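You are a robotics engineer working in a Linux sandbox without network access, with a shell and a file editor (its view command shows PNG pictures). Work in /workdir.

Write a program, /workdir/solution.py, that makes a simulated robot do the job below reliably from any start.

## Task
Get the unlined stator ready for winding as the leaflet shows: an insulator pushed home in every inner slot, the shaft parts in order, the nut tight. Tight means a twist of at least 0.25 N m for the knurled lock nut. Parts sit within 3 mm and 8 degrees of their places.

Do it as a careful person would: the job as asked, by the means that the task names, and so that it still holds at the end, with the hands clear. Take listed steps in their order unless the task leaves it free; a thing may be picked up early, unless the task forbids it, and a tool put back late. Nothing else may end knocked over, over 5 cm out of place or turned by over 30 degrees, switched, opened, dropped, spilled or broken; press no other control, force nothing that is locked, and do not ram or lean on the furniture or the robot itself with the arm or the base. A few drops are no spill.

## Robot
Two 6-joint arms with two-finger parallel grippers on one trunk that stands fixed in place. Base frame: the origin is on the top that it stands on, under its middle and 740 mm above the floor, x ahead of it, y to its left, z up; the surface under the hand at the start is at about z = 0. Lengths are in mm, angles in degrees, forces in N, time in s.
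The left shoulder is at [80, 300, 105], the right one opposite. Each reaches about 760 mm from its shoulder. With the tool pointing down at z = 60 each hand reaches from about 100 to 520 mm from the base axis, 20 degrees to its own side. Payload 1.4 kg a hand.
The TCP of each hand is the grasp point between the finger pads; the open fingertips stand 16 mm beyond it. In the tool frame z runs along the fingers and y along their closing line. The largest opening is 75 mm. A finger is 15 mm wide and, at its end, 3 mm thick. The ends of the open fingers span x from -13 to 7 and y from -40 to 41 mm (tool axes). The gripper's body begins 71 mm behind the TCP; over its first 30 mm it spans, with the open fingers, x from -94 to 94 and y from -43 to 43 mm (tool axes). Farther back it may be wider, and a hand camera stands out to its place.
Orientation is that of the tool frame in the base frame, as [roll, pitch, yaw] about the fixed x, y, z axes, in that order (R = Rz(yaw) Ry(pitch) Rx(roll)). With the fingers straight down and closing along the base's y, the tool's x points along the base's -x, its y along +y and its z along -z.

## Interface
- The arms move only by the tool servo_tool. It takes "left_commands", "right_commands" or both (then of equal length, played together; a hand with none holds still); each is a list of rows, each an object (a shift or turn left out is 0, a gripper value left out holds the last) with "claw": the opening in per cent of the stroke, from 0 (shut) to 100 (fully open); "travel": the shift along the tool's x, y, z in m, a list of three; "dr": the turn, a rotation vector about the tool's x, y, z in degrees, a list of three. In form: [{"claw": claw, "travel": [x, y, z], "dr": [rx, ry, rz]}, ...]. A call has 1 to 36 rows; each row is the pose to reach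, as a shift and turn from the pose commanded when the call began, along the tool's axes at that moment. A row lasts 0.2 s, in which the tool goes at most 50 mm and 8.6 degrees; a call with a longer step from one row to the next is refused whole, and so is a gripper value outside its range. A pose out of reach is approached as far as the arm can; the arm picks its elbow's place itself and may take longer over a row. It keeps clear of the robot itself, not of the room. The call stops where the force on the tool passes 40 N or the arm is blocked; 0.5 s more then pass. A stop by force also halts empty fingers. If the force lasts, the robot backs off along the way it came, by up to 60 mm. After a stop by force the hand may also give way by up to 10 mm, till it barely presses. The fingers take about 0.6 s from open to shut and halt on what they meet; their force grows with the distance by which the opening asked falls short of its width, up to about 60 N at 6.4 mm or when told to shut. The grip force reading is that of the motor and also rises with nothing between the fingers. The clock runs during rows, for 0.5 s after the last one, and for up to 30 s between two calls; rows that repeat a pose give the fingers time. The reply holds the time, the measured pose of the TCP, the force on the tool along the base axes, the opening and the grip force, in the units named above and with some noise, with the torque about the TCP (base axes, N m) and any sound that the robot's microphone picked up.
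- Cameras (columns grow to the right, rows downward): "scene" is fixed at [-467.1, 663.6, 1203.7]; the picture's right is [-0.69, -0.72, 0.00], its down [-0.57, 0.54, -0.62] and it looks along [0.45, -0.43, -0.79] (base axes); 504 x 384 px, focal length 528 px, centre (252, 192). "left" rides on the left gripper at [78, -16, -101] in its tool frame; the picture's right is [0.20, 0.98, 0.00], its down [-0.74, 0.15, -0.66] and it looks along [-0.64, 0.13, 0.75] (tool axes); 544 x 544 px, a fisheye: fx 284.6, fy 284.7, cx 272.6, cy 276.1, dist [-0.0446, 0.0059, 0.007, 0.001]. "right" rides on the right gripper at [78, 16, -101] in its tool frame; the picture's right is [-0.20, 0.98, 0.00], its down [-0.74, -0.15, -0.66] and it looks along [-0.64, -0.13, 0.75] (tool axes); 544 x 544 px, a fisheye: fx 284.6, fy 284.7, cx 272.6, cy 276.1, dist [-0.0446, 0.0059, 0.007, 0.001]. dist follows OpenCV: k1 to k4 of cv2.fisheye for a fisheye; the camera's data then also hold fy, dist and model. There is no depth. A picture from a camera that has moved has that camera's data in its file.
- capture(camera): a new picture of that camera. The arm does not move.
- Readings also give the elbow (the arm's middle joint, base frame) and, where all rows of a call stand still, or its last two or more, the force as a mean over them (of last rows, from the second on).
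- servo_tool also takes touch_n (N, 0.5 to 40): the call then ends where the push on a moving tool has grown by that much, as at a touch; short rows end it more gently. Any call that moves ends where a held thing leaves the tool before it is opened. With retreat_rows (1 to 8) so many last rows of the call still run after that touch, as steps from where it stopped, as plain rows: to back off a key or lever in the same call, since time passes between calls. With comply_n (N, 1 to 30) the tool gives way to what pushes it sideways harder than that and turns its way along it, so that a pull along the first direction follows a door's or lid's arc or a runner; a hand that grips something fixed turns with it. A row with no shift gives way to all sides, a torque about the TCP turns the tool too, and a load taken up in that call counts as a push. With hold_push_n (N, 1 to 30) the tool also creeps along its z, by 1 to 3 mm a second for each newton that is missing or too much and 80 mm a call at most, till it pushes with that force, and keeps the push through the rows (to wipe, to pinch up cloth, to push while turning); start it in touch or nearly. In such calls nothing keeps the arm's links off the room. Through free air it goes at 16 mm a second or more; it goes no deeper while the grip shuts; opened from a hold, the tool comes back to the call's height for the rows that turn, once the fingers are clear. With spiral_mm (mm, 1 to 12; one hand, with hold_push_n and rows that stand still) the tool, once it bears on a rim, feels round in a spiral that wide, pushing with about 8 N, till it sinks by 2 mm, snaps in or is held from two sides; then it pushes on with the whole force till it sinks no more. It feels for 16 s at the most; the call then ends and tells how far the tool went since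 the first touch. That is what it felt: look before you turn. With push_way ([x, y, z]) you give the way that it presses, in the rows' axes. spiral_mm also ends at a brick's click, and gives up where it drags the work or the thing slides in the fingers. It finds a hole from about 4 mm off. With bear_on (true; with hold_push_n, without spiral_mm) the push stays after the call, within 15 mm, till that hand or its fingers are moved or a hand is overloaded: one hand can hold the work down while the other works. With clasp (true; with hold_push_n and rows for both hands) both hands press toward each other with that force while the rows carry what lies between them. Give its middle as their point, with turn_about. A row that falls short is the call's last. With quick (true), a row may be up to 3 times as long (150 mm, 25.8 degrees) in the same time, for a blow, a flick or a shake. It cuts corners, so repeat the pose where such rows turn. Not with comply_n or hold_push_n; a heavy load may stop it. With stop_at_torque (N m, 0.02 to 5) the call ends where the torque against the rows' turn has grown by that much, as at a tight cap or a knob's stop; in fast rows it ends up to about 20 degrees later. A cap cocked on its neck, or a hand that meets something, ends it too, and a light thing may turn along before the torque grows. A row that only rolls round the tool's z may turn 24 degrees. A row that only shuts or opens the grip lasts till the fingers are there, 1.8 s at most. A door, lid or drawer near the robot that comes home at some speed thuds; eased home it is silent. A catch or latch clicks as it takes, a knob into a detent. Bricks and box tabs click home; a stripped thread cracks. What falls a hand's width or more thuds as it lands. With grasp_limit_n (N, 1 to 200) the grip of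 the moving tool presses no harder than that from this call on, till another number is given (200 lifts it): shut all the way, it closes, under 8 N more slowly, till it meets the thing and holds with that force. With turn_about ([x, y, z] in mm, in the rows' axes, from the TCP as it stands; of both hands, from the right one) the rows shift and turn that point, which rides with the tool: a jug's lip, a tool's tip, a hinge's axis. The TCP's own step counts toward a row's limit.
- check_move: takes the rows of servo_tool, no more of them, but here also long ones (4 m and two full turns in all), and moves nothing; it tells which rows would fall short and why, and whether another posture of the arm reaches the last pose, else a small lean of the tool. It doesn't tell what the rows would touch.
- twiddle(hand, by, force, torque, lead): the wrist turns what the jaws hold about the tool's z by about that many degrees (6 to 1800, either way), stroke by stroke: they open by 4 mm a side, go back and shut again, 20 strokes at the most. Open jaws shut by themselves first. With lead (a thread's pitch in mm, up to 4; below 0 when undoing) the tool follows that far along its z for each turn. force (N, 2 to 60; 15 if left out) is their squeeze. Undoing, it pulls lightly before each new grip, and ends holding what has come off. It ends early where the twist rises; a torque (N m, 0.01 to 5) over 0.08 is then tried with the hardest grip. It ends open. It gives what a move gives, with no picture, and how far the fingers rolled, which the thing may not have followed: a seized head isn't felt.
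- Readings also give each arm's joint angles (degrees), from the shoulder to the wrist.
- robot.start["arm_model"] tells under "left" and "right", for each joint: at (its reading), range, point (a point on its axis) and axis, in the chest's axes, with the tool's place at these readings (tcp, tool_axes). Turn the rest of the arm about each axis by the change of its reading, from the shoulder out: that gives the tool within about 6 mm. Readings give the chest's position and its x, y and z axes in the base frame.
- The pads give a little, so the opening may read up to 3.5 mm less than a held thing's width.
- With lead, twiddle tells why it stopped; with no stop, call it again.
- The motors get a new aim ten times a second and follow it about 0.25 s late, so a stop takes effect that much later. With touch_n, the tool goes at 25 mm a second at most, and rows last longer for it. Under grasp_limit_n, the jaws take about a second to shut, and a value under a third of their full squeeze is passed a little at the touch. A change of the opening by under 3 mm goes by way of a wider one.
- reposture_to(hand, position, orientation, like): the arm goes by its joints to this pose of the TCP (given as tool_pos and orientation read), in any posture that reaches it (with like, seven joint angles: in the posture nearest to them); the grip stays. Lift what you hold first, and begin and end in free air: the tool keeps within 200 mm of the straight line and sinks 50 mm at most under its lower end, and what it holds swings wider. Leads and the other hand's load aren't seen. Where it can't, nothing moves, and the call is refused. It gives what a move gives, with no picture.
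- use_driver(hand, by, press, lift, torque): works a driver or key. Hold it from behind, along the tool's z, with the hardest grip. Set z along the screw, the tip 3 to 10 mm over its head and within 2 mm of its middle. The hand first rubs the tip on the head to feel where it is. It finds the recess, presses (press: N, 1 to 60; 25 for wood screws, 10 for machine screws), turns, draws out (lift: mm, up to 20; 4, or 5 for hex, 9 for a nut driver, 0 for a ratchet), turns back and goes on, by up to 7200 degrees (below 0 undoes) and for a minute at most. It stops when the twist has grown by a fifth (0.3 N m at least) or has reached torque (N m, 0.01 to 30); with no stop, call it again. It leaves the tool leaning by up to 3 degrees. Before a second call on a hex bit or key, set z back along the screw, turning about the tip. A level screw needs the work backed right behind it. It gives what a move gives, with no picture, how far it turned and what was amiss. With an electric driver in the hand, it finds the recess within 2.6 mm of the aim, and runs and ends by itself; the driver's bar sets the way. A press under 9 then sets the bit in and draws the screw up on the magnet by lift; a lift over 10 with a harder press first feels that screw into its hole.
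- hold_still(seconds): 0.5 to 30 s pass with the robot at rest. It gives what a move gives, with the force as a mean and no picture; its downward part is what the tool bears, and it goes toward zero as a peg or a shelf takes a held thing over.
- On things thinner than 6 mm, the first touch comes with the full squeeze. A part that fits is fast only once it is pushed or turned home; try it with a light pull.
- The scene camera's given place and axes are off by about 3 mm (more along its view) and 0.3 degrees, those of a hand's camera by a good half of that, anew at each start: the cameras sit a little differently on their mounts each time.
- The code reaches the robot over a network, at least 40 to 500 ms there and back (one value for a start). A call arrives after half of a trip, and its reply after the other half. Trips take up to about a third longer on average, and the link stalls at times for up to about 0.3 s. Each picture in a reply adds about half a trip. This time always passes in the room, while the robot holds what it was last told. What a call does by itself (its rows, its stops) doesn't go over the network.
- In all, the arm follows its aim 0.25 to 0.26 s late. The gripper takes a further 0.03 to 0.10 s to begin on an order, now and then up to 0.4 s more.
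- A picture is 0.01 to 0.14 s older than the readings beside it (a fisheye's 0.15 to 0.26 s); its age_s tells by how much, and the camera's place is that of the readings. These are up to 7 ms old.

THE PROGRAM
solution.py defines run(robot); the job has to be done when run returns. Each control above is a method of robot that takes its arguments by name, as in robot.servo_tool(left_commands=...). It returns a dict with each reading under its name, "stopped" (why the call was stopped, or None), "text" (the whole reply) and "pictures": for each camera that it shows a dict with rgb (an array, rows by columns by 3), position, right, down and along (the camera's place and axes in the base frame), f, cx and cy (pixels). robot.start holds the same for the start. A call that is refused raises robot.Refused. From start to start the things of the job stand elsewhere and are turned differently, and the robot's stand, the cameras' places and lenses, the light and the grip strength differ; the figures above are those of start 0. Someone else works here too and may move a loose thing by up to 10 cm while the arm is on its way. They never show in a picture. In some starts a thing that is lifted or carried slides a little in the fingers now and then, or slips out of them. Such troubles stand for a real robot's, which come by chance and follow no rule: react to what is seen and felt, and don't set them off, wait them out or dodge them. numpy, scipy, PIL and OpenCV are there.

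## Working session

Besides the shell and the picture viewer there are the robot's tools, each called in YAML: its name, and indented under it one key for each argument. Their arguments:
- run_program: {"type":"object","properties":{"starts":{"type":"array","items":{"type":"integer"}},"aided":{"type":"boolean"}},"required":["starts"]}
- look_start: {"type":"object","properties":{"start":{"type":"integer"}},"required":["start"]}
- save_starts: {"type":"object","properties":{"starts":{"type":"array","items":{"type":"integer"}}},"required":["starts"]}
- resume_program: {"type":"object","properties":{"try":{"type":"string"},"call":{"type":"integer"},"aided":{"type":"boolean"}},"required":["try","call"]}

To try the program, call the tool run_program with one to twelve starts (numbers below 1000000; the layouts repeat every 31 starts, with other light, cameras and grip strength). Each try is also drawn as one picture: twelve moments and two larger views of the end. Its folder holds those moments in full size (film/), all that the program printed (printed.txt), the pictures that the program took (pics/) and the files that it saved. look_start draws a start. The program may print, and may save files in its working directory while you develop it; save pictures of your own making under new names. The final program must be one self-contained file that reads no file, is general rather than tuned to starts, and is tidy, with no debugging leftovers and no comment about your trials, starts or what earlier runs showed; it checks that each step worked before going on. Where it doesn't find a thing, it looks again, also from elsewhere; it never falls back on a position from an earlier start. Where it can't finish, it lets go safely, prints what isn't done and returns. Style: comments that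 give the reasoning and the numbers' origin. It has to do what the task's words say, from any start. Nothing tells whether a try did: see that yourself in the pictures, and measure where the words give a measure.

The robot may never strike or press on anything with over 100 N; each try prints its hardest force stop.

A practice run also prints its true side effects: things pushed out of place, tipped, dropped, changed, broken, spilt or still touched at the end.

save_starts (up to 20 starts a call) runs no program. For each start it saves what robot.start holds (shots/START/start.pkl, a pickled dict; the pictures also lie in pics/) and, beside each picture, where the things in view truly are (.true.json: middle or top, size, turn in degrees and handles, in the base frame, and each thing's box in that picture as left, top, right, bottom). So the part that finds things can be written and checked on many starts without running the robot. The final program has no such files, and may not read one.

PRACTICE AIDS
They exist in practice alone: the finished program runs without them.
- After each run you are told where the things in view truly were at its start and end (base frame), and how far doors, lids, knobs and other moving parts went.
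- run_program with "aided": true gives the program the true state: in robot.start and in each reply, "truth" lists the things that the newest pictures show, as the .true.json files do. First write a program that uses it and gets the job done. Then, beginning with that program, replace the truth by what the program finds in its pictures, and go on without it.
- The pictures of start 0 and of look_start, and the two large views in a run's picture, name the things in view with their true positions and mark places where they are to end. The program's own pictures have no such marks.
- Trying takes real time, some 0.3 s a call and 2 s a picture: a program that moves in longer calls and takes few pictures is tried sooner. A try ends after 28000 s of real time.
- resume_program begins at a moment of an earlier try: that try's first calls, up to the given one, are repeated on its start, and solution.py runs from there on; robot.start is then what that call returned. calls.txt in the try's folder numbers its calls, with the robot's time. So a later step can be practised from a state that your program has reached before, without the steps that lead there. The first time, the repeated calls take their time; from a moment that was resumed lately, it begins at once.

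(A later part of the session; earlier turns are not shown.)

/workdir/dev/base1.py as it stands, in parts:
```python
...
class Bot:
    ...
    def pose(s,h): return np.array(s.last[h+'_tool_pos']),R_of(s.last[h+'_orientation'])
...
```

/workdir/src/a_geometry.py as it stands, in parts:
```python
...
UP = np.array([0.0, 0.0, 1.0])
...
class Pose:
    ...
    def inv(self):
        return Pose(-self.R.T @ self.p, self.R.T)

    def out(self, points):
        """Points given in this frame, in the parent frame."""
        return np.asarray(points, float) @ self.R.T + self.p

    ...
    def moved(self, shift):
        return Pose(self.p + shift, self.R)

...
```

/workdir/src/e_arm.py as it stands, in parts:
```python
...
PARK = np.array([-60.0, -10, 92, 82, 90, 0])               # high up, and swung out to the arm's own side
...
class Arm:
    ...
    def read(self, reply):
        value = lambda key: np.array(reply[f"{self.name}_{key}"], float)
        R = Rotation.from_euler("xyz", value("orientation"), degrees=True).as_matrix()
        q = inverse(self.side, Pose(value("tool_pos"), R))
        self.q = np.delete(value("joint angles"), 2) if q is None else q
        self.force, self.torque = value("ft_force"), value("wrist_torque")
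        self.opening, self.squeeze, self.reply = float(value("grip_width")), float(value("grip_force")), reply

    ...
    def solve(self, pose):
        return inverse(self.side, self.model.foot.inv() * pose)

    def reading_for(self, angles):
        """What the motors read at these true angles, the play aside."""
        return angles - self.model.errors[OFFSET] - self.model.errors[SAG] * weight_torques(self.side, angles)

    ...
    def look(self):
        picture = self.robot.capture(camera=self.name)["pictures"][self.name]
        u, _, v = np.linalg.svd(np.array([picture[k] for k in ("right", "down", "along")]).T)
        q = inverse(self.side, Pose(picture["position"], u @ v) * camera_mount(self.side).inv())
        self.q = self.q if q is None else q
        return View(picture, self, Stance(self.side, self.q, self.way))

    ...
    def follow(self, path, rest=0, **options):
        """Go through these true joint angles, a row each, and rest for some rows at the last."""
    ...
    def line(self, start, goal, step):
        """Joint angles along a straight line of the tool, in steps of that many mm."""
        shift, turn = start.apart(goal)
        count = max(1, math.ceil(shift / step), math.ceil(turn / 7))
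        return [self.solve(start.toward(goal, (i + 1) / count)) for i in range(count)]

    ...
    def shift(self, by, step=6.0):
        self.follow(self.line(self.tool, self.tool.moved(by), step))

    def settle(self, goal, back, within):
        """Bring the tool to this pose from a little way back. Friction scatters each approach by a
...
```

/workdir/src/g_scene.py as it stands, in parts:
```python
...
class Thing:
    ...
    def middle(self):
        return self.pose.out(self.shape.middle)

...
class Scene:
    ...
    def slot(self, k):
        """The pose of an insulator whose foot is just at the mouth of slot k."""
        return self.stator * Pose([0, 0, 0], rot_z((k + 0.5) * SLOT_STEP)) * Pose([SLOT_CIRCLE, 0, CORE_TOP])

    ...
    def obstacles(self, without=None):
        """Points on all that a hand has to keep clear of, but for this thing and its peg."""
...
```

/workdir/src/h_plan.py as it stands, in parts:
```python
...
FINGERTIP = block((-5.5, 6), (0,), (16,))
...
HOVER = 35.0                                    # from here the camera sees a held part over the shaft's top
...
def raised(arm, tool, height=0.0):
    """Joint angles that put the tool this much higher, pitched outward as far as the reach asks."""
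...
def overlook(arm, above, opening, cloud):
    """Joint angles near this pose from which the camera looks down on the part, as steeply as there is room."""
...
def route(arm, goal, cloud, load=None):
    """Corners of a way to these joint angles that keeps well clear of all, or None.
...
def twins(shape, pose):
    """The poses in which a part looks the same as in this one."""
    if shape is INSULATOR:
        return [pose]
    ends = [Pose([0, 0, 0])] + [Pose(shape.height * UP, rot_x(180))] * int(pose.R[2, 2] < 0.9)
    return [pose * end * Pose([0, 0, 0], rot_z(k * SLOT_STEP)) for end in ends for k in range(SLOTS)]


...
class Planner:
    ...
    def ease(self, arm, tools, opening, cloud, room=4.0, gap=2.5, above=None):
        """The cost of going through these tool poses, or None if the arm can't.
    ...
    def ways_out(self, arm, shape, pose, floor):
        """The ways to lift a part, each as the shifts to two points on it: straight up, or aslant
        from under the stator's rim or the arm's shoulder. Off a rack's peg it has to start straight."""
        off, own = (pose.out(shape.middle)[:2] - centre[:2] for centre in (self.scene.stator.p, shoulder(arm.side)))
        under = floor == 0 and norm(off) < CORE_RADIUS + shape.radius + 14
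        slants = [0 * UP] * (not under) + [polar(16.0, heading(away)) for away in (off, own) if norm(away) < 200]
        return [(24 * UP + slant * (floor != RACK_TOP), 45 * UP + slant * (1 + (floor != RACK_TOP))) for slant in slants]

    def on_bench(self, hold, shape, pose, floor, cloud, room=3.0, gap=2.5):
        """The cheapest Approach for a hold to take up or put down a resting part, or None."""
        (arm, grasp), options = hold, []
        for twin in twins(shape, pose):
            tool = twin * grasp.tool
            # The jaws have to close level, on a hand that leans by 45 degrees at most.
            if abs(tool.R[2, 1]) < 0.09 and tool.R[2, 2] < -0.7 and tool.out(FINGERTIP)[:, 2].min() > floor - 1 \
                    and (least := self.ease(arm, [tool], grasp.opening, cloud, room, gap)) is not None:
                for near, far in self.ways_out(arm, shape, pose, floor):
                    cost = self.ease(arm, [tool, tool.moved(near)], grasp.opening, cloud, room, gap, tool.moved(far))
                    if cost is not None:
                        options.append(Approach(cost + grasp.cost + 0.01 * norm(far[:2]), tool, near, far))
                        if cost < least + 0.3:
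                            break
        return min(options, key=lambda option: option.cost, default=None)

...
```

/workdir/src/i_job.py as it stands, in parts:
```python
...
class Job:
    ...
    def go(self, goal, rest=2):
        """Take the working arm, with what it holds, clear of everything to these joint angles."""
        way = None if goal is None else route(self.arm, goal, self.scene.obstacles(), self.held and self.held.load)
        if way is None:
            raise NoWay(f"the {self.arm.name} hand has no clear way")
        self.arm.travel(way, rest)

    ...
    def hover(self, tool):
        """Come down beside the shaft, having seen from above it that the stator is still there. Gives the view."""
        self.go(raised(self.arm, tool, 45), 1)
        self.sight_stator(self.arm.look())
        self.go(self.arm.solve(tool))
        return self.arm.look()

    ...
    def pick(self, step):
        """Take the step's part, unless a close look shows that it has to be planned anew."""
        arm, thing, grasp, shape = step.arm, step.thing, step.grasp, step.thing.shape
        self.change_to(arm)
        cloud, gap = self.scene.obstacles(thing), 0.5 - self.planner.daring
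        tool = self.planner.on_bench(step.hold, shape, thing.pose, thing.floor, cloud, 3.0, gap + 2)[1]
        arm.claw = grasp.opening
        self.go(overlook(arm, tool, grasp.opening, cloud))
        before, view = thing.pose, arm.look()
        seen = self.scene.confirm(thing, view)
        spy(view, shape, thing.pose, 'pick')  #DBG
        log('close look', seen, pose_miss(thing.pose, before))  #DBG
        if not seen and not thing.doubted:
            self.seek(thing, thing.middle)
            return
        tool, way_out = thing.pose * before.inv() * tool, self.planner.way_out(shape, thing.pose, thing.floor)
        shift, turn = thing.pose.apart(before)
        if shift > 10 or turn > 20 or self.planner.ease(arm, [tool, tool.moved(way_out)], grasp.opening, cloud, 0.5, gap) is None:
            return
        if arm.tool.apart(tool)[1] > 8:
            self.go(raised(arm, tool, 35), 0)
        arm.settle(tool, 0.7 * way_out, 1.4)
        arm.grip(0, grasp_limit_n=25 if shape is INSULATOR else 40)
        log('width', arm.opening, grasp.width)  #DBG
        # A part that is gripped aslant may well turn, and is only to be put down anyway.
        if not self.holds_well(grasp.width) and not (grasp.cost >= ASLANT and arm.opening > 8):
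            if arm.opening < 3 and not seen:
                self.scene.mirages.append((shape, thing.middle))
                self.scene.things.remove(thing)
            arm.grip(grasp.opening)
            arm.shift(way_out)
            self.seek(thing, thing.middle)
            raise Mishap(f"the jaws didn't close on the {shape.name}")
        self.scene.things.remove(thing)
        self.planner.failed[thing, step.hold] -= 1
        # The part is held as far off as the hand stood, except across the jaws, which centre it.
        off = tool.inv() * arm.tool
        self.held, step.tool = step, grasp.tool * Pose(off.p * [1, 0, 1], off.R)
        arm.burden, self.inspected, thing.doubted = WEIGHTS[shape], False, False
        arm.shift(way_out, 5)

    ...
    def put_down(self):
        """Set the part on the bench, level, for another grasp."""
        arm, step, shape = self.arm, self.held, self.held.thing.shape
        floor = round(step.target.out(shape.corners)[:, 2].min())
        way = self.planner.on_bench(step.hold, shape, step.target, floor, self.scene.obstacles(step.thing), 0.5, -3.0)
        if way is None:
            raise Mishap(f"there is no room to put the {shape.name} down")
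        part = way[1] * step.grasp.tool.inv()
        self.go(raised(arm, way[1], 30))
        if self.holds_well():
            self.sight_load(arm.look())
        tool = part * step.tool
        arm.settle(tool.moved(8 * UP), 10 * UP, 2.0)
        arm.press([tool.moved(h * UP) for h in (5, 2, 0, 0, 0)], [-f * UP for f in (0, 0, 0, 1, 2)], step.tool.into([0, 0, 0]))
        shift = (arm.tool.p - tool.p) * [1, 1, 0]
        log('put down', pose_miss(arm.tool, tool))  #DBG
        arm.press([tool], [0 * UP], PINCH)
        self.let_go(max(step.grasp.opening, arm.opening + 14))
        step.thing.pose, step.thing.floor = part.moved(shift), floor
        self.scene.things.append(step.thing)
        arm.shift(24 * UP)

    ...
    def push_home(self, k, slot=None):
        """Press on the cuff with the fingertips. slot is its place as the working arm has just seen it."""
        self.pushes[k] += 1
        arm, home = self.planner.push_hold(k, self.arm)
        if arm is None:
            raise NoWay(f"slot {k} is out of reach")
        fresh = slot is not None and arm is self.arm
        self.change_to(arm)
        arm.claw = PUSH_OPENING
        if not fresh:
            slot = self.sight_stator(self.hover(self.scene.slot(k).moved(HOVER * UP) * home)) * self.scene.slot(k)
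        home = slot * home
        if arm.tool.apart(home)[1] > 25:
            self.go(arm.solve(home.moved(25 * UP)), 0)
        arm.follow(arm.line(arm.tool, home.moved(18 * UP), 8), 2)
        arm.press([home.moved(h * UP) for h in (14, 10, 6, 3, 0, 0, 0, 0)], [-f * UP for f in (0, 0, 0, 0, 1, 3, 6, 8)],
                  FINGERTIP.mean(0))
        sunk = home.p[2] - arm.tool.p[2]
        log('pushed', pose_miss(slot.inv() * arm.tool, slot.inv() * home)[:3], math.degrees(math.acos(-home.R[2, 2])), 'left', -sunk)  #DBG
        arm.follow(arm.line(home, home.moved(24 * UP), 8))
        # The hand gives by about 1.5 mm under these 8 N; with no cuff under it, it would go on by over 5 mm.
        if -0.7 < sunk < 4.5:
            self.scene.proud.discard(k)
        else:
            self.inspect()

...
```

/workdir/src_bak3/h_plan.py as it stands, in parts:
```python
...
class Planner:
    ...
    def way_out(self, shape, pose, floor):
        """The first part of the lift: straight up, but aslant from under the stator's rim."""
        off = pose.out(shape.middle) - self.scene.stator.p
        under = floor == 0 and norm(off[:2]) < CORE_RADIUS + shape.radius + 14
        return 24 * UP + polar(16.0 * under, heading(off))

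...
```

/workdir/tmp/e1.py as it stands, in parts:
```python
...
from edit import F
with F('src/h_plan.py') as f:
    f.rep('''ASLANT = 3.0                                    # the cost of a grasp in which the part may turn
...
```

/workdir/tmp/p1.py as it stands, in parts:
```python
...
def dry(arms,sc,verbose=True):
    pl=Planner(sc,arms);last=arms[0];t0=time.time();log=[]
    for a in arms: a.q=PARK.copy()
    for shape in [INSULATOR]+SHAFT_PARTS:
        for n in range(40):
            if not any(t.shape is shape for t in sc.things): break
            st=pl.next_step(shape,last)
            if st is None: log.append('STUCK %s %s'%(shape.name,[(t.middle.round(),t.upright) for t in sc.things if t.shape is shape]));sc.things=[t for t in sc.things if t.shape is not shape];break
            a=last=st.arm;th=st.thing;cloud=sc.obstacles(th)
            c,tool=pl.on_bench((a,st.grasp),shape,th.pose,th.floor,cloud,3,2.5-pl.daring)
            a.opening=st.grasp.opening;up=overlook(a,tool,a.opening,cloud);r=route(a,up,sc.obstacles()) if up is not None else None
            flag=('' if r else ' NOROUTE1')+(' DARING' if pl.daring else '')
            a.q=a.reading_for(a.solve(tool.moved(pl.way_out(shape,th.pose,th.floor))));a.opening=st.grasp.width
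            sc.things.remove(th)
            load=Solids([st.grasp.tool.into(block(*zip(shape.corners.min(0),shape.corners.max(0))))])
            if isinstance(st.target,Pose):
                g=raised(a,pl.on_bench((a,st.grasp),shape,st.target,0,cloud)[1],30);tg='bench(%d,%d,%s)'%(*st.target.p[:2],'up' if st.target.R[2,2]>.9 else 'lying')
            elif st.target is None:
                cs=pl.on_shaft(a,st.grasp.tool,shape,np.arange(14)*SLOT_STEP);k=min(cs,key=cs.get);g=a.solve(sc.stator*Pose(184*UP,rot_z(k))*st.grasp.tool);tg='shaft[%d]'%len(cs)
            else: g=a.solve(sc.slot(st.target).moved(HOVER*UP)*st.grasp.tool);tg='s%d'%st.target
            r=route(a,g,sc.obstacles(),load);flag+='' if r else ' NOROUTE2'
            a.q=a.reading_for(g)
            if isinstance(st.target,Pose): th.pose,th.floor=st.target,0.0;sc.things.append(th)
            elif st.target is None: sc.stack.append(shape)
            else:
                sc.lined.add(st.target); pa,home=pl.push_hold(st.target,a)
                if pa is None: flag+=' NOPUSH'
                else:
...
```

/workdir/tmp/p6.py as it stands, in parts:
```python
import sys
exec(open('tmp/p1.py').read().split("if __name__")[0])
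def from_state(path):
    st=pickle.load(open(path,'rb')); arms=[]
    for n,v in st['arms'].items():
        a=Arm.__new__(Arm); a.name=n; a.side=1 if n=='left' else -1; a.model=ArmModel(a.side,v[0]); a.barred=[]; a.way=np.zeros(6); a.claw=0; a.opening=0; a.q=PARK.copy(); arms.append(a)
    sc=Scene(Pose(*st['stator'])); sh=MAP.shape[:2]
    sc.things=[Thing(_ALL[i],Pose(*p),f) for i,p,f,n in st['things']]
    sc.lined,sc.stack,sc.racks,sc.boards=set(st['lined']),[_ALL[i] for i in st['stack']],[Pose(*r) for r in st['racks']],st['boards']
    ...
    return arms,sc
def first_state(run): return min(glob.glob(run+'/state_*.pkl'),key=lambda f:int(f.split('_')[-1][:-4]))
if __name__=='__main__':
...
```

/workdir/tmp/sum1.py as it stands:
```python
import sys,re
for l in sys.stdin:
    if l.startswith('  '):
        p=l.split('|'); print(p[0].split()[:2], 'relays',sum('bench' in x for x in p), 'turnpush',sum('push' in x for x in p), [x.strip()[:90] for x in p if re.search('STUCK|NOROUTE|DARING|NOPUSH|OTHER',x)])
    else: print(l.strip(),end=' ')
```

```bash
cd /workdir && cat src/c_vision.py; cat dev/off.py dev/hooks.py dev/job.py dev/r3.py; cat tmp/edit.py
```

```text
# ------------------------------------------------------------------ vision

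class View:
    """A hand-camera picture, with the best estimate of where the camera stood."""

    def __init__(self, picture, arm, stance):
        self.rgb, self.arm, self.stance, self.opening = picture["rgb"], arm, stance, arm.opening
        self.focal = np.array([picture["f"], picture["fy"]])
        self.centre = np.array([picture["cx"], picture["cy"]])
        self.lens = picture["dist"]
        self.pose = stance.camera(arm.model)
        self.eyelets = None            # (indices, pixels) once the stator is found in it

    def bend(self, t):
        k, s = self.lens, t * t
        return 1 + s * (k[0] + s * (k[1] + s * (k[2] + s * k[3])))

    def pixels(self, points, pose=None):
        X = (pose or self.pose).into(points)
        r = np.hypot(X[..., 0], X[..., 1]) + 1e-9
        t = np.minimum(np.arctan2(r, X[..., 2]), 1.5)
        return X[..., :2] * (t * self.bend(t) / r)[..., None] * self.focal + self.centre

    def rays(self, pixels):
        x = (np.asarray(pixels, float) - self.centre) / self.focal
        t = d = np.linalg.norm(x, axis=-1) + 1e-9
        for _ in range(6):
            t = d / self.bend(t)
        return np.concatenate([x * (np.sin(t) / d)[..., None], np.cos(t)[..., None]], -1) @ self.pose.R.T

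    def ground(self, pixels, z):
        """Where these pixels' rays meet the level z."""
        d = self.rays(pixels)
        return self.pose.p + d * ((z - self.pose.p[2]) / np.minimum(d[..., 2], -1e-3))[..., None]

    def shows(self, points, margin=2.5):
        """Which points lie in the picture and are not hidden by the hand."""
        points, seat = np.asarray(points, float), self.arm.model.seat
        uv = self.pixels(points)
        in_tool = seat.out(self.pose.into(points.reshape(-1, 3)))
        hidden = fingers(round(self.opening)).hide(seat.p, in_tool, margin).reshape(points.shape[:-1])
        # The lens lights a circle of 300 px; the wrist fills the picture below row 400.
        return (np.linalg.norm(uv - self.centre, axis=-1) < 294) & (abs(uv - [272, 201]) < [269, 199]).all(-1) & ~hidden

    def sample(self, image, points):
        uv = self.pixels(points).astype(np.float32)
        flat = uv.reshape(-1, uv.shape[-2], 2) if uv.ndim > 1 else uv.reshape(1, 1, 2)
        return cv2.remap(image, flat, None, cv2.INTER_LINEAR).reshape(uv.shape[:-1] + image.shape[2:])

    def patch(self, image, middle, half, step):
        """The level square round middle, as if seen from straight above (x across, y down)."""
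        return self.sample(image, middle + grid(half, step))

    def whiteness(self):
        """Log of the weakest colour: high only on white things, and free of the exposure."""
        return np.log(self.rgb.min(2).astype(np.float32) + 20)


def grid(half, step):
    a = np.arange(-round(half / step), round(half / step) + 1) * step
    x, y = np.meshgrid(a, a)
    return np.stack([x, y, 0 * x], -1)


def summit(score):
    """The best score and its offset in cells from the middle; no offset if it is on the border."""
    i, j = np.unravel_index(score.argmax(), score.shape)
    if not (0 < i < score.shape[0] - 1 and 0 < j < score.shape[1] - 1):
        return float(score[i, j]), None
    return float(score[i, j]), np.array([j + vertex(*score[i, j - 1:j + 2]) - (score.shape[1] - 1) / 2,
                                         i + vertex(*score[i - 1:i + 2, j]) - (score.shape[0] - 1) / 2, 0])


def vertex(a, b, c):
    """Place of the top of the parabola through three evenly spaced values."""
    return 0.5 * (c - a) / (2 * b - a - c + 1e-9)


def correlate(image, template, mask):
    """Normalised correlation under a mask, damped where the picture is nearly flat."""
    mask = (mask / mask.sum()).astype(np.float32)
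    template = template - (template * mask).sum()
    kernel = (template * mask / math.sqrt((template ** 2 * mask).sum())).astype(np.float32)
    image = image - np.float32(image.mean())
    mean = cv2.matchTemplate(image, mask, cv2.TM_CCORR)
    spread = cv2.matchTemplate(image * image, mask, cv2.TM_CCORR) - mean ** 2
    return cv2.matchTemplate(image, kernel, cv2.TM_CCORR) / np.sqrt(np.maximum(spread, 0) + 0.05 ** 2)


def eyelet_score(image, step):
    r = np.linalg.norm(grid(8.0, step), axis=-1)
    return correlate(image, np.exp(-0.5 * ((r - EYELET_RADIUS) / 0.9) ** 2), (r > 2.7) & (r <= 8.0))


def fit_camera(view, stator, indices, pixels):
    """Move the view's pose so that the eyelets fall on their pixels; gives each one's miss."""
    start, points = view.pose, stator.out(EYELETS[indices])
    fit = least_squares(lambda x: (view.pixels(points, start.nudged(x)) - pixels).ravel(),
                        np.zeros(6), loss="cauchy", f_scale=0.3)
    view.pose = start.nudged(fit.x)
    return np.linalg.norm(fit.fun.reshape(-1, 2), axis=1)


def lock_on_stator(view, stator, reaches=(5.0, 1.5)):
    """Fix the camera's pose from the eyelets, given a pose good to a few millimetres."""
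    white, start, step = view.whiteness(), view.pose, 0.4
    for reach in reaches:
        indices, pixels = [], []
        for k, point in enumerate(stator.out(EYELETS)):
            score, offset = summit(eyelet_score(view.patch(white, point, 8.0 + reach, step), step))
            if score > 0.55 and offset is not None:
                indices.append(k)
                pixels.append(view.pixels(point + offset * step))
        if len(indices) < 6:
            view.pose = start
            return False
        indices, pixels = np.array(indices), np.array(pixels)
        good = fit_camera(view, stator, indices, pixels) < 0.5
    if good.sum() < max(6, 0.65 * len(good)):
        view.pose = start
        return False
    view.eyelets = indices[good], pixels[good]
    fit_camera(view, stator, *view.eyelets)
    return True


def search_stator(view, near=None):
    """Find the circle of 14 eyelets with no good prior. Gives the stator's pose as this view has it.

    If near is given, that pose is kept and the view's pose is fitted to it instead.
    """
    step, half = 1.25, 250.0 if near is None else 150.0
    middle = view.ground([272, 130], CORE_TOP) if near is None else near.p + CORE_TOP * UP
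    score = eyelet_score(view.patch(view.whiteness(), middle, half, step), step)
    rows, cols = np.nonzero((score > 0.55) & (score >= cv2.dilate(score, np.ones((9, 9)))))
    if len(rows) < 8:
        return None
    spots = middle[0] + 1j * middle[1] + (cols + 1j * rows - (len(score) - 1) / 2 * (1 + 1j)) * step
    centres = (middle + grid(half - 60, 4.0)).reshape(-1, 3) @ [1, 1j, 0]
    d = (spots[None] - centres[:, None]).astype(np.complex64)
    votes = (np.exp(-((abs(d) - EYELET_CIRCLE) / 9) ** 2 + 1j * SLOTS * np.angle(d))).sum(1)
    best = abs(votes).argmax()
    if abs(votes[best]) < 4.5:
        return None
    yaw = math.degrees(np.angle(votes[best])) / SLOTS
    if near is not None:
        yaw = heading(near.R[:, 0]) + wrap(yaw - heading(near.R[:, 0]), SLOT_STEP)
    stator = Pose([centres[best].real, centres[best].imag, 0], rot_z(yaw))
    # An arm that is not yet calibrated sees the circle as an ellipse, so match it affinely.
    model, guess = np.c_[EYELETS[:, :2], np.ones(SLOTS)], stator.out(EYELETS) @ [1, 1j, 0]
    for reach in (10, 7, 4):
        gaps = abs(guess[:, None] - spots[None])
        indices = np.nonzero(gaps.min(1) < reach)[0]
        if len(indices) < 8:
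            return None
        found = spots[gaps.argmin(1)[indices]]
        guess = model @ np.linalg.lstsq(model[indices], found, rcond=None)[0]
    pixels = view.pixels(np.c_[found.real, found.imag, np.full(len(found), CORE_TOP)])
    start = view.pose
    if near is not None:
        view.pose, stator = near * stator.inv() * view.pose, near
    fit_camera(view, stator, indices, pixels)
    if lock_on_stator(view, stator, (3.0, 1.5)) and len(view.eyelets[0]) >= 8 \
            and view.pose.apart(start)[1] < 12:
        return stator
    view.pose, view.eyelets = start, None
    return None


import glob, time, sys, os
for f in sorted(glob.glob('/workdir/src/*.py')) + ['/workdir/dev/load.py']: exec(compile(open(f).read(), f, 'exec'))
class FakeRobot:
    class Refused(Exception): pass
def rebuild(run, cal=True):
    L = load(run); rb = FakeRobot(); rb.start = L[0]['reply']
    arms = [Arm(rb, 'left'), Arm(rb, 'right')]; by = {a.name: a for a in arms}
    views = []; truth = {}
    for i, e in enumerate(L):
        for t in e.get('reply', {}).get('truth', []): truth[(t['name'], tuple(t['centre']))] = t
        if e['call'] == 'note' and 'stance' in e:
            n, q, way = e['stance']; a = by[n]
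            v = View(L[i - 1]['reply']['pictures'][n], a, Stance(a.side, q, way)); v.truth = L[i - 1]['reply'].get('truth'); views.append(v)
    f = run + '/cal2.pkl'
    if not os.path.exists(f):
        stator = None; S = []
        for v in views:
            st = search_stator(v, stator)
            if st is not None: stator = st; S.append(Sighting(v, stator))
        stator = calibrate(arms, stator, S)
        pickle.dump(([a.model.errors for a in arms], stator.p, stator.R), open(f, 'wb'))
    E, p, R = pickle.load(open(f, 'rb'))
    for a, e in zip(arms, E): a.model = ArmModel(a.side, e)
    for v in views: v.pose = v.stance.camera(v.arm.model)
    return arms, Pose(p, R), views, list(truth.values())
RUNS = sorted(glob.glob('/workdir/runs/015_start*'), key=lambda r: int(r.split('start')[1]))
KIND = {'slot i': INSULATOR, 'red hu': GUARD, 'brass ': SPACER, 'green ': PLATE, 'black ': COLLAR, 'knurle': NUT}
def kind(t): return KIND.get(t['name'][:6]) if t['size'][2] < 50 else None
def overlay(v, shape, pose, half=40, k=3, color=(255, 0, 255), base=None):
    u = np.round(v.pixels(pose.out(shape.middle))) if base is None else base
    im = cv2.resize(cv2.getRectSubPix(v.rgb, (2 * half + 1,) * 2, tuple(map(float, np.clip(u, 0, 543)))), None, fx=k, fy=k, interpolation=cv2.INTER_CUBIC)
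    P, N = outline(v, shape, pose); ok = v.shows(pose.out(P))
    for p, o in zip((v.pixels(pose.out(P)) - u + half + 0.5) * k - 0.5, ok): cv2.circle(im, tuple(np.round(p).astype(int)), 1 if k > 2 else 0, color if o else (255, 255, 0), -1)
    return im
def put(im, s): cv2.putText(im, s, (2, 12), 0, 0.42, (255, 255, 0)); return im
def scene_of(run, stator):
    k, P, clear, racks, boards, behind = pickle.load(open(run + '/scene.pkl', 'rb'))
    sc = Scene(stator); sc.clear, sc.behind, sc.boards = clear, behind, boards; sc.racks = [Pose(*r) for r in racks]
    sc.things = [Thing((SHAFT_PARTS + [INSULATOR])[i], Pose(p, R), f) for i, (p, R, f) in zip(k, P)]
    return sc
def gname(shape, g):
    R = g.tool.R; return 'g%d(yaw %d lean %d)' % (grasps(shape).index(g), heading(-R[:, 0]), math.degrees(math.acos(-R[2, 2])))

_ALL = SHAFT_PARTS + [INSULATOR]
def log(*a): pass
def spy(*a): pass
class _A: pass
def notes(pattern, tag):
    """(run, n, view, shape, pose, truth) for each spy note."""
    for run in sorted(glob.glob('/workdir/runs/' + pattern)):
        L = load(run, pics=False); last = None
        for e in L:
            if e['call'] == 'capture': last = e
            if e['call'] == 'note' and e.get('tag') == tag and 'cam' in e:
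                a = _A(); a.name = e['arm']; a.side = 1 if a.name == 'left' else -1; a.model = ArmModel(a.side, e['errors']); a.opening = e['opening']
                p = dict(last['reply']['pictures'][a.name]); p['rgb'] = np.ascontiguousarray(cv2.imdecode(p['rgb'], 1)[:, :, ::-1])
                v = View(p, a, Stance(a.side, HOME, np.zeros(6))); v.pose = Pose(*e['cam']); shape = _ALL[e['shape']]; pose = Pose(*e['pose']); v.note = e
                c = pose.out(shape.middle); tr = [t for t in last['reply'].get('truth', []) if norm(t['centre'] - c) < 12]
                yield os.path.basename(run), e['n'], v, shape, pose, tr[0] if tr else None


# ---- development only ----
import pickle as _pickle, time as _time
np.set_printoptions(suppress=True, precision=2, linewidth=170)
class _Spy:
    def __init__(s, robot):
        s._r = robot; s.start = robot.start; s.Refused = robot.Refused; s.log = []; s.n = 0; s.f = open('log.pkl', 'wb'); s.tag = ''
        s._dump(dict(call='start', n=0, reply=s._strip(robot.start)))
    def _strip(s, r):
        r = dict(r)
        if 'pictures' in r: r['pictures'] = {c: dict(p, rgb=cv2.imencode('.jpg', p['rgb'][:, :, ::-1], [cv2.IMWRITE_JPEG_QUALITY, 98, cv2.IMWRITE_JPEG_SAMPLING_FACTOR, cv2.IMWRITE_JPEG_SAMPLING_FACTOR_444])[1]) for c, p in r['pictures'].items()}
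        return r
    def _dump(s, e): _pickle.dump(e, s.f); s.f.flush()
    def note(s, **kw): s._dump(dict(call='note', n=s.n, **kw))
    def __getattr__(s, name):
        f = getattr(s._r, name)
        def g(**kw):
            t = _time.time(); r = f(**kw); s.n += 1; s.last = r
            s._dump(dict(call=name, n=s.n, args=kw, reply=s._strip(r), real=_time.time() - t, tag=s.tag))
            return r
        return g
# ---- dev harness for the job ----
import json as _json, os as _os
np.set_printoptions(suppress=True, precision=1, linewidth=200)
_R = None; _shots = []
_ALL = SHAFT_PARTS + [INSULATOR]
class Cap(Exception): pass
_mishaps = [0]; CAP_TIME = 1750; CAP_MISHAPS = 14
def log(*a):
    _mishaps[0] += a[0] == 'MISHAP'
    print('   ', _R.n, *[round(float(x), 2) if isinstance(x, (float, np.floating)) else x for x in a])
def log_step(job, st):
    R = st.grasp.tool.R; tg = st.target
    print('STEP n=%d t=%.0f' % (_R.n, job.arm.reply['time']), st.thing.shape.name, st.thing.middle, 'up' if st.thing.upright else 'lying', st.arm.name,
          'yaw %d lean %d' % (heading(-R[:, 0]), round(math.degrees(math.acos(-R[2, 2])))), '->', ('bench', tg.p, 'up' if tg.R[2, 2] > .9 else 'lying') if isinstance(tg, Pose) else tg)
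def spy(view, shape, pose, tag):
    _R.note(tag=tag, shape=_ALL.index(shape), pose=(pose.p, pose.R), cam=(view.pose.p, view.pose.R), arm=view.arm.name, opening=view.opening, errors=view.arm.model.errors)
    if tag == 'prior': return
    u = np.round(view.pixels(pose.out(shape.middle))); half = 70 if shape is INSULATOR else 105; k = 210 / half / 1.5
    im = cv2.resize(cv2.getRectSubPix(view.rgb, (2 * half,) * 2, tuple(map(float, np.clip(u, 0, 543)))), (280, 280), interpolation=cv2.INTER_CUBIC)
    P, N = outline(view, shape, pose); ok = view.shows(pose.out(P))
    for p, o in zip((view.pixels(pose.out(P)) - u + half) * k - 0.5, ok): cv2.circle(im, tuple(np.round(p).astype(int)), 1, (255, 0, 255) if o else (255, 255, 0), -1)
    cv2.putText(im, '%d %s' % (_R.n, tag), (2, 14), 0, 0.5, (255, 255, 0)); cv2.imwrite('spy_%04d_%s.jpg' % (_R.n, tag), im[:, :, ::-1])
def _P(p): return (p.p, p.R)
def checkpoint(job):
    sc = job.scene
    if job.arm.reply['time'] > CAP_TIME - 300 * (len(sc.stack) < 5) or _mishaps[0] >= CAP_MISHAPS: raise Cap()
    st = dict(arms={a.name: (a.model.errors, a.command, a.trim, a.way, a.claw, a.adrift, a.barred) for a in job.arms}, arm=job.arm.name, stator=_P(sc.stator),
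              things=[(_ALL.index(t.shape), _P(t.pose), t.floor, t.failures) for t in sc.things], lined=sc.lined, proud=sc.proud, checked=job.slots_checked, chains=[[_P(c) for c in t.chain] for t in sc.things], stack=[_ALL.index(s) for s in sc.stack],
              clear=np.packbits(sc.clear), behind=np.packbits(sc.behind), racks=[_P(r) for r in sc.racks], boards=sc.boards)
    _pickle.dump(st, open('state_%d.pkl' % _R.n, 'wb'))
def restore(job, path):
    st = _pickle.load(open(path, 'rb')); job.arms = [a for a in job.arms if a.name in st['arms']]
    for a in job.arms:
        e, a.command, a.trim, a.way, a.claw, a.adrift, a.barred = st['arms'][a.name]; a.model = ArmModel(a.side, e)
        if a.name == st['arm']: job.arm = a
    sc = job.scene = Scene(Pose(*st['stator'])); job.planner = Planner(sc, job.arms); sh = MAP.shape[:2]
    for i, p, f, n in st['things']: sc.things.append(Thing(_ALL[i], Pose(*p), f)); sc.things[-1].failures = n
    sc.lined, sc.stack, sc.racks, sc.boards = set(st['lined']), [_ALL[i] for i in st['stack']], [Pose(*r) for r in st['racks']], st['boards']
    sc.proud, job.slots_checked = set(st.get('proud', ())), st.get('checked', False)
    for t, c in zip(sc.things, st.get('chains', [])): t.chain = [Pose(*p) for p in c]
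    sc.clear, sc.behind = (np.unpackbits(st[k])[:sh[0] * sh[1]].reshape(sh) > 0 for k in ('clear', 'behind'))
def _entries(run):
    f = open('/workdir/runs/%s/log.pkl' % run, 'rb')
    while True:
        try: yield _pickle.load(f)
        except EOFError: return
def begin(robot):
    """Job, surveyed or restored as /workdir/dev/resume.json says: [[run, call], ...]."""
    global _R
    _R = _Spy(robot); job = Job(_R)
    if robot.start['time'] > 1:
        def off(c):
            es = [e for e in _entries(c[0]) if e['n'] <= c[1] and 'left_tool_pos' in e.get('reply', {})]
            if not es: return 50
            e = es[-1]
            return sum(norm(np.array(e['reply'][k]) - robot.start[k]) for k in ('left_tool_pos', 'right_tool_pos')) + abs(e['reply']['time'] - robot.start['time'])
        run, n = min(_json.load(open('/workdir/dev/resume.json')), key=off); _R.n = n; print('resumed', run, n, off((run, n)))
        m = max(k for k in (int(f[6:-4]) for f in _os.listdir('/workdir/runs/' + run) if f.startswith('state_')) if k <= n)
        restore(job, '/workdir/runs/%s/state_%d.pkl' % (run, m))
        for e in _entries(run):
            if e['call'] == 'servo_tool' and m < e['n'] <= n:
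                for a in job.arms:
                    rows = e['args'].get(a.name + '_commands')
                    if rows:
                        a.command = inverse(a.side, forward(a.side, a.command) * Pose(np.array(rows[-1]['travel']) * 1000, from_rotvec(rows[-1]['dr']))); a.claw = rows[-1]['claw'] * 0.75; job.arm = a
    else: job.survey()
    return job
def run(robot):
    import traceback
    t0 = _time.process_time(); print('wall', _time.strftime('%H:%M:%S'))
    job = begin(robot)
    try: job.carry_on()
    except Cap: print('CAP', job.undone(), job.arm.reply['time'], 'cpu', round(_time.process_time() - t0), _time.strftime('%H:%M:%S')); return
    except Exception: traceback.print_exc(); return
    job.finish(); print('END', job.undone(), job.arm.reply['time'], 'cpu', round(_time.process_time() - t0), _time.strftime('%H:%M:%S'))
class F:
    def __init__(s,path): s.path='/workdir/'+path; s.s=open(s.path).read()
    def rep(s,a,b,n=1):
        assert s.s.count(a)==n,(s.s.count(a),a)
        s.s=s.s.replace(a,b); return s
    def span(s,a,b,new):
        i=s.s.index(a); j=len(s.s) if b is None else s.s.index(b,i)
        s.s=s.s[:i]+new+s.s[j:]; return s
    def __enter__(s): return s
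    def __exit__(s,t,*a):
        if t is None: open(s.path,'w').write(s.s)
```

```bash
cd /workdir && cat > tmp/e2.py <<'EOF'
import sys; sys.path.insert(0,'tmp'); from edit import F
with F('src/i_job.py') as f:
    f.rep("""        self.go(self.arm.solve(tool))
        return self.arm.look()""","""        self.go(raised(self.arm, tool))
        return self.arm.look()""")
    f.rep("tool = self.planner.on_bench(step.hold, shape, thing.pose, thing.floor, cloud, 3.0, gap + 2)[1]","_, tool, near, far = self.planner.on_bench(step.hold, shape, thing.pose, thing.floor, cloud, 3.0, gap + 2)")
    f.rep("self.go(overlook(arm, tool, grasp.opening, cloud))","self.go(overlook(arm, tool.moved(far), grasp.opening, cloud))")
    f.rep("tool, way_out = thing.pose * before.inv() * tool, self.planner.way_out(shape, thing.pose, thing.floor)","tool = thing.pose * before.inv() * tool")
    f.rep("[tool, tool.moved(way_out)]","[tool, tool.moved(near)]")
    f.rep("self.go(raised(arm, tool, 35), 0)","self.go(raised(arm, tool.moved(far)), 0)")
    f.rep("0.7 * way_out","0.7 * near")
    f.rep("arm.shift(way_out)","arm.shift(near)")
    f.rep("arm.shift(way_out, 5)","arm.shift(near, 5)")
    f.rep("""        part = way[1] * step.grasp.tool.inv()
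        self.go(raised(arm, way[1], 30))""","""        part = way.tool * step.grasp.tool.inv()
        self.go(raised(arm, way.tool.moved(way.far)))""")
    f.rep("arm.settle(tool.moved(8 * UP), 10 * UP, 2.0)","arm.settle(tool.moved(way.near / 3), 0.4 * way.near, 2.0)")
    f.rep("""        self.scene.things.append(step.thing)
        arm.shift(24 * UP)""","""        self.scene.things.append(step.thing)
        arm.shift(way.near)""")
    f.rep("self.go(arm.solve(home.moved(25 * UP)), 0)","self.go(raised(arm, home, 25), 0)")
    f.rep("arm.follow(arm.line(home, home.moved(24 * UP), 8))","arm.follow(arm.line(home, home.moved(20 * UP), 7))")
with F('src/h_plan.py') as f:
    f.rep("""        (arm, grasp), options = hold, []
        for twin in twins(shape, pose):
            tool = twin * grasp.tool
            # The jaws have to close level, on a hand that leans by 45 degrees at most.
            if abs(tool.R[2, 1]) < 0.09 and tool.R[2, 2] < -0.7 and tool.out(FINGERTIP)[:, 2].min() > floor - 1 \\
                    and (least := self.ease(arm, [tool], grasp.opening, cloud, room, gap)) is not None:
                for near, far in self.ways_out(arm, shape, pose, floor):
                    cost =""","""        (arm, grasp), options, top = hold, [], pose.out(shape.corners)[:, 2].max()
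        for twin in twins(shape, pose):
            tool = twin * grasp.tool
            tips = tool.out(FINGERTIP)[:, 2].min()
            # The jaws have to close level, on a hand that leans by 45 degrees at most.
            if abs(tool.R[2, 1]) < 0.09 and tool.R[2, 2] < -0.7 and tips > floor - 1 \\
                    and (least := self.ease(arm, [tool], grasp.opening, cloud, room, gap)) is not None:
                for near, far in self.ways_out(arm, shape, pose, floor):
                    # On a slanting way the open jaws, 7 mm off the part, must not sweep it along.
                    if abs(near @ tool.R[:, 1]) * (top - tips) / near[2] > 6.5:
                        continue
                    cost =""")
with F('tmp/p1.py') as f:
    f.rep("c,tool=pl.on_bench","c,tool,near,far=pl.on_bench")
    f.rep("up=overlook(a,tool,a.opening,cloud)","up=overlook(a,tool.moved(far),a.opening,cloud)")
    f.rep("a.q=a.reading_for(a.solve(tool.moved(pl.way_out(shape,th.pose,th.floor))))","a.q=a.reading_for(up if up is not None else PARK);g=raised(a,tool.moved(far));flag+='' if route(a,g,sc.obstacles()) else ' NOROUTE0';a.q=a.reading_for(a.solve(tool.moved(near)))")
    f.rep("g=raised(a,pl.on_bench((a,st.grasp),shape,st.target,0,cloud)[1],30)","w=pl.on_bench((a,st.grasp),shape,st.target,0,cloud,0.5,-3);g=raised(a,w.tool.moved(w.far))")
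    f.rep("g=a.solve(sc.slot(st.target).moved(HOVER*UP)*st.grasp.tool)","g=raised(a,sc.slot(st.target).moved(HOVER*UP)*st.grasp.tool)")
EOF
python3 tmp/e2.py && export OMP_NUM_THREADS=1 && (time python3 tmp/p6.py '027*' 0 > tmp/d0.txt 2>&1 & python3 tmp/p6.py '027*' 1 > tmp/d1.txt 2>&1; wait); cat tmp/d0.txt tmp/d1.txt | python3 tmp/sum1.py; ls shots | wc -l
```

```text
start32 ['31s', '19'] relays 1 turnpush 2 []
start40 ['63s', '25'] relays 6 turnpush 3 ['iL22/2>bench(233,-127,lying) c4.4 DARING']
start45 ['66s', '24'] relays 5 turnpush 3 []
start48 ['48s', '21'] relays 2 turnpush 4 ['STUCK green index plate [(array([382., 315.,   5.]), np.True_)]']
start52 ['50s', '22'] relays 4 turnpush 4 ['STUCK black collar [(array([ 145., -302.,   10.]), np.True_)]']
start56 ['27s', '20'] relays 1 turnpush 6 []
start38 ['40s', '23'] relays 4 turnpush 7 []
start41 ['60s', '24'] relays 5 turnpush 9 ['iR74/51>bench(144,47,lying) c2.6 DARING']
start47 ['50s', '21'] relays 4 turnpush 1 ['STUCK insulator [(array([324., 256.,  16.]), np.True_), (array([224., 364.,  16.]), np.Tru', 'STUCK red hub guard [(array([162.,  72.,  26.]), np.False_)]']
start50 ['33s', '20'] relays 1 turnpush 6 []
start53 ['19s', '18'] relays 0 turnpush 4 []
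start60 ['29s', '21'] relays 2 turnpush 4 []
31
real	4m47.116s
user	3m36.633s
sys	0m1.765s
```

```bash
cd /workdir && cat tmp/q1.py; grep -h -B1 STUCK tmp/d0.txt tmp/d1.txt | cut -c1-1500
```

```text
exec(open('tmp/p6.py').read().split("if __name__=='__main__':\n  runs")[0])
def last_state(run): return max(glob.glob(run+'/state_*.pkl'),key=lambda f:int(f.split('_')[-1][:-4]))
def gd(g):
    R=g.tool.R; return '%d/%d'%(heading(-R[:,0]),round(math.degrees(math.acos(-R[2,2]))))
def draw(sc,path='tmp/a.png',extra=(),k=1.0):
    im=cv2.resize((sc.clear[::-1,::-1]*60+40).astype(np.uint8),None,fx=4*k,fy=4*k,interpolation=cv2.INTER_NEAREST); im=np.dstack([im]*3)
    P=lambda p:(int((MAP[0,-1,1]-p[1]+2)*k),int((MAP[-1,0,0]-p[0]+2)*k))
    for p in sc.obstacles(): cv2.circle(im,P(p),1,(int(min(255,p[2])),150,int(max(0,255-2*p[2]))),-1)
    for p in extra: cv2.circle(im,P(p),5,(255,255,255),1)
    cv2.imwrite(path,im)
start48
  48s 21 iL0/0>s0 c0.2 | iL0/0>s1 c0.2 | iL0/0>s13 c0.2 | iL13/0>s12 c0.4 | iL0/8>s10 c0.2 | iL-13/-12>s9 c0.8 | iL0/0>s11 c1.0 | iL0/-12>s2 c1.2 | iL0/-12>s4 c0.5 | iL180/8>s7 c0.0 push60 | iL180/0>s3 c0.2 push60 | iL180/5>s8 c0.2 push60 | iL-108/0>bench(231,-37,up) c4.5 | iL-13/-12>s5 c0.7 | iL0/18>bench(231,-37,up) c0.2 | iL180/8>s6 c0.0 push60 | rL0/-33>shaft[2] c1.5 | bL0/28>shaft[4] c0.3 | STUCK green index plate [(array([382., 315.,   5.]), np.True_)] | bL0/20>shaft[5] c0.2 | lL0/20>shaft[5] c0.2
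start52
  50s 22 iL0/0>s8 c0.2 | iL0/0>s1 c0.2 | iL0/5>s0 c0.1 | iL0/-12>s2 c0.4 | iL-90/-33>s10 c1.3 push30 | iR0/0>s12 c0.7 | iR13/0>s5 c1.0 | iR0/5>s13 c0.8 | iR0/-12>s11 c0.4 | iR180/18>s9 c0.2 push61 | iR180/18>s7 c0.2 push61 | iL13/-24>s6 c2.5 push29 | iL179/-86>bench(147,-139,lying) c1.1 | iR-90/0>bench(171,-52,lying) c1.0 | iR180/-44>bench(404,-364,up) c0.5 | iR0/5>s4 c0.1 | iR180/-44>bench(404,-364,up) c0.5 | iR0/8>s3 c0.0 | rL0/20>shaft[4] c0.2 | bL0/28>shaft[5] c0.3 | gR0/28>shaft[5] c0.3 | STUCK black collar [(array([ 145., -302.,   10.]), np.True_)]
--
start47
  50s 21 iR0/0>s5 c0.2 | iR0/0>s4 c0.2 | iR-13/0>s12 c0.4 | iR-13/0>s13 c1.3 | iR0/-24>s11 c0.9 | iR180/18>s7 c0.8 push61 | iR0/-12>s6 c2.3 | iR0/11>s0 c1.4 | iR180/-12>bench(368,-319,up) c1.8 | iR0/0>s3 c0.2 | iR-22/2>bench(374,-339,lying) c2.9 | iR-74/-44>bench(268,-436,up) c0.5 | iR0/0>s1 c0.2 | iR-74/-44>bench(266,-431,up) c0.5 | iR0/0>s2 c0.2 | STUCK insulator [(array([324., 256.,  16.]), np.True_), (array([224., 364.,  16.]), np.True_)] | STUCK red hub guard [(array([162.,  72.,  26.]), np.False_)] | bR0/28>shaft[5] c0.3 | gR0/20>shaft[5] c0.2 | bR0/20>shaft[5] c0.2 | lR0/20>shaft[5] c0.2
```

```bash
cd /workdir && grep -h sightings runs/027*/printed.txt; python3 - <<'EOF'
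exec(open('tmp/q1.py').read())
for r in ['47','56']:
    arms,sc=from_state(first_state('runs/027_start'+r)); print(r,[a.name for a in arms],sc.stator.p,[(t.shape.name[:3],t.middle.round().tolist()) for t in sc.things])
EOF
grep -n "STEP\|MISHAP\|CAP" runs/027_start47/printed.txt | cut -c1-170 | head -60
```

```text
    120 sightings [11, 9] stator [285.9  39.7   0. ]
    120 sightings [8, 6] stator [284.6  39.5   0. ]
    120 sightings [10, 6] stator [284.1 189.4   0. ]
    120 sightings [10, 9] stator [285.6 -10.9   0. ]
    120 sightings [10, 7] stator [285.6  90.    0. ]
    120 sightings [11] stator [234.6 -59.5   0. ]
    118 sightings [11, 5] stator [285.4 289.4   0. ]
    120 sightings [9, 7] stator [285.   90.3   0. ]
    120 sightings [9, 9] stator [286.   -9.9   0. ]
    120 sightings [11, 8] stator [285.4  89.4   0. ]
    103 sightings [11] stator [285.5 389.    0. ]
    120 sightings [10, 7] stator [284.4  91.1   0. ]
47 ['right'] [234.63 -59.51   0.  ] [('red', [162.0, 72.0, 26.0]), ('bra', [281.0, 188.0, 17.0]), ('gre', [375.0, -424.0, 5.0]), ('bla', [345.0, -235.0, 10.0]), ('loc', [276.0, -330.0, 7.0]), ('ins', [179.0, -284.0, 28.0]), ('ins', [177.0, -319.0, 28.0]), ('ins', [232.0, 183.0, 16.0]), ('ins', [110.0, 178.0, 6.0]), ('ins', [331.0, -486.0, 6.0]), ('ins', [320.0, 41.0, 16.0]), ('ins', [324.0, 256.0, 16.0]), ('ins', [104.0, 91.0, 16.0]), ('ins', [131.0, 139.0, 16.0]), ('ins', [116.0, -223.0, 16.0]), ('ins', [128.0, -21.0, 16.0]), ('ins', [224.0, 364.0, 16.0]), ('ins', [201.0, -474.0, 16.0])]
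56 ['left'] [285.46 389.02   0.  ] [('red', [65.0, 643.0, 6.0]), ('bra', [29.0, 447.0, 17.0]), ('gre', [375.0, 197.0, 5.0]), ('bla', [28.0, 100.0, 10.0]), ('loc', [315.0, 126.0, 7.0]), ('ins', [232.0, 157.0, 28.0]), ('ins', [273.0, 620.0, 28.0]), ('ins', [232.0, 122.0, 28.0]), ('ins', [281.0, 653.0, 28.0]), ('ins', [365.0, 727.0, 16.0]), ('ins', [376.0, 685.0, 16.0]), ('ins', [136.0, 502.0, 16.0]), ('ins', [407.0, 389.0, 16.0]), ('ins', [172.0, 646.0, 16.0]), ('ins', [165.0, 424.0, 16.0]), ('ins', [354.0, 194.0, 26.0]), ('ins', [276.0, 79.0, 16.0]), ('ins', [241.0, 211.0, 28.0]), ('ins', [302.0, -15.0, 16.0])]
3:STEP n=120 t=130 insulator [103.9  91.   16. ] up right yaw 0 lean 5 -> 13
17:STEP n=143 t=198 insulator [ 201.2 -474.3   16. ] up right yaw 0 lean 5 -> 0
32:STEP n=167 t=233 insulator [320.3  41.3  16. ] up right yaw -13 lean 12 -> 7
47:STEP n=191 t=272 insulator [ 179.  -284.3   28. ] up right yaw -13 lean 0 -> 12
61:STEP n=216 t=308 insulator [ 177.1 -318.6   28. ] up right yaw 0 lean 24 -> 11
77:STEP n=243 t=346 insulator [232.1 183.5  16. ] up right yaw 0 lean 12 -> 6
92:STEP n=267 t=386 insulator [130.8 138.9  16. ] up right yaw 180 lean 18 -> ('bench', array([ 103.6, -124. ,    0. ]), 'up')
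102:STEP n=284 t=414 insulator [ 108.1 -125.    16. ] up right yaw 0 lean 0 -> 5
115:STEP n=306 t=448 insulator [ 116.3 -223.3   16. ] up right yaw 167 lean 12 -> ('bench', array([ 104.2, -121.8,    0. ]), 'up')
120:    310 MISHAP the right arm would come too near the robot itself
121:STEP n=311 t=458 insulator [127.8 -21.3  16. ] up right yaw 0 lean 18 -> ('bench', array([ 105.8, -120.2,    0. ]), 'up')
130:STEP n=327 t=483 insulator [ 108.  -124.3   16. ] up right yaw 0 lean 5 -> 1
143:STEP n=349 t=512 insulator [110.2 177.7   5.9] lying right yaw -22 lean 87 -> ('bench', array([ 374.7, -339.2,    6. ]), 'lying')
148:    355 MISHAP the right arm stopped: right hand out of reach, approached as far as the arm can
149:STEP n=356 t=526 insulator [ 330.9 -485.8    5.9] lying right yaw -74 lean 44 -> ('bench', array([ 268. , -436.4,    0. ]), 'up')
159:STEP n=377 t=561 insulator [ 266.4 -430.6   16. ] up right yaw 0 lean 5 -> 3
176:STEP n=403 t=605 insulator [ 116.  -223.1   16. ] up right yaw 167 lean 24 -> ('bench', array([ 104.2, -121.8,    0. ]), 'up')
181:    407 MISHAP the right arm would come too near the robot itself
182:STEP n=408 t=612 insulator [111.  178.    5.9] lying right yaw -22 lean 87 -> ('bench', array([ 374.4, -339.3,    6. ]), 'lying')
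187:    414 MISHAP the right arm stopped: right hand out of reach, approached as far as the arm can
188:STEP n=415 t=624 insulator [111.  178.2   5.9] lying right yaw -22 lean 87 -> ('bench', array([ 374.5, -339.3,    6. ]), 'lying')
199:STEP n=434 t=657 insulator [ 367.2 -323.     5.9] lying right yaw -74 lean 44 -> ('bench', array([ 266.2, -431.8,    0. ]), 'up')
209:STEP n=453 t=685 insulator [ 264.3 -428.    16. ] up right yaw 0 lean 5 -> 4
225:STEP n=478 t=725 insulator [ 116.3 -222.7   16. ] up right yaw 180 lean 12 -> ('bench', array([ 368. , -319.6,    0. ]), 'up')
230:    482 MISHAP the right arm would come too near the robot itself
231:STEP n=483 t=734 insulator [ 116.1 -223.2   16. ] up right yaw 180 lean 24 -> ('bench', array([ 368. , -319.6,    0. ]), 'up')
236:    487 MISHAP the right arm would come too near the robot itself
237:STEP n=488 t=740 insulator [ 116.1 -222.7   16. ] up right yaw 135 lean 24 -> ('bench', array([ 371.8, -326.2,    0. ]), 'up')
240:STEP n=491 t=745 insulator [ 116.2 -223.    16. ] up right yaw 180 lean 0 -> ('bench', array([ 111.8, -126.2,    0. ]), 'up')
243:    492 MISHAP the right arm would come too near the robot itself
244:STEP n=493 t=750 insulator [ 116.2 -223.    16. ] up right yaw 180 lean 0 -> ('bench', array([ 111.8, -126.2,    0. ]), 'up')
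246:    495 MISHAP the right arm stopped: right hand out of reach, approached as far as the arm can
247:STEP n=496 t=758 insulator [ 116.2 -223.    16. ] up right yaw 167 lean 33 -> ('bench', array([ 368. , -319.6,    0. ]), 'up')
252:    500 MISHAP the right arm would come too near the robot itself
253:STEP n=501 t=766 insulator [ 116. -223.   16.] up right yaw 167 lean 0 -> ('bench', array([ 111.8, -126.2,    0. ]), 'up')
256:    502 MISHAP the right arm would come too near the robot itself
257:STEP n=503 t=770 insulator [ 116. -223.   16.] up right yaw 167 lean 0 -> ('bench', array([ 111.8, -126.2,    0. ]), 'up')
260:    504 MISHAP the right arm would come too near the robot itself
261:STEP n=505 t=774 insulator [ 116. -223.   16.] up right yaw 180 lean 0 -> ('bench', array([ 111.8, -126.2,    0. ]), 'up')
264:    506 MISHAP the right arm would come too near the robot itself
265:STEP n=506 t=774 insulator [ 116. -223.   16.] up right yaw 167 lean 0 -> ('bench', array([ 111.8, -126.2,    0. ]), 'up')
268:    507 MISHAP the right arm would come too near the robot itself
269:STEP n=507 t=774 insulator [ 116. -223.   16.] up right yaw 135 lean 24 -> ('bench', array([ 371.8, -326.2,    0. ]), 'up')
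274:    511 MISHAP the right arm would come too near the robot itself
275:CAP ['line 4 of the slots', 'push the insulators home', 'put on the red hub guard', 'put on the brass spacer', 'put on the green index plate', 'put on the black colla
```

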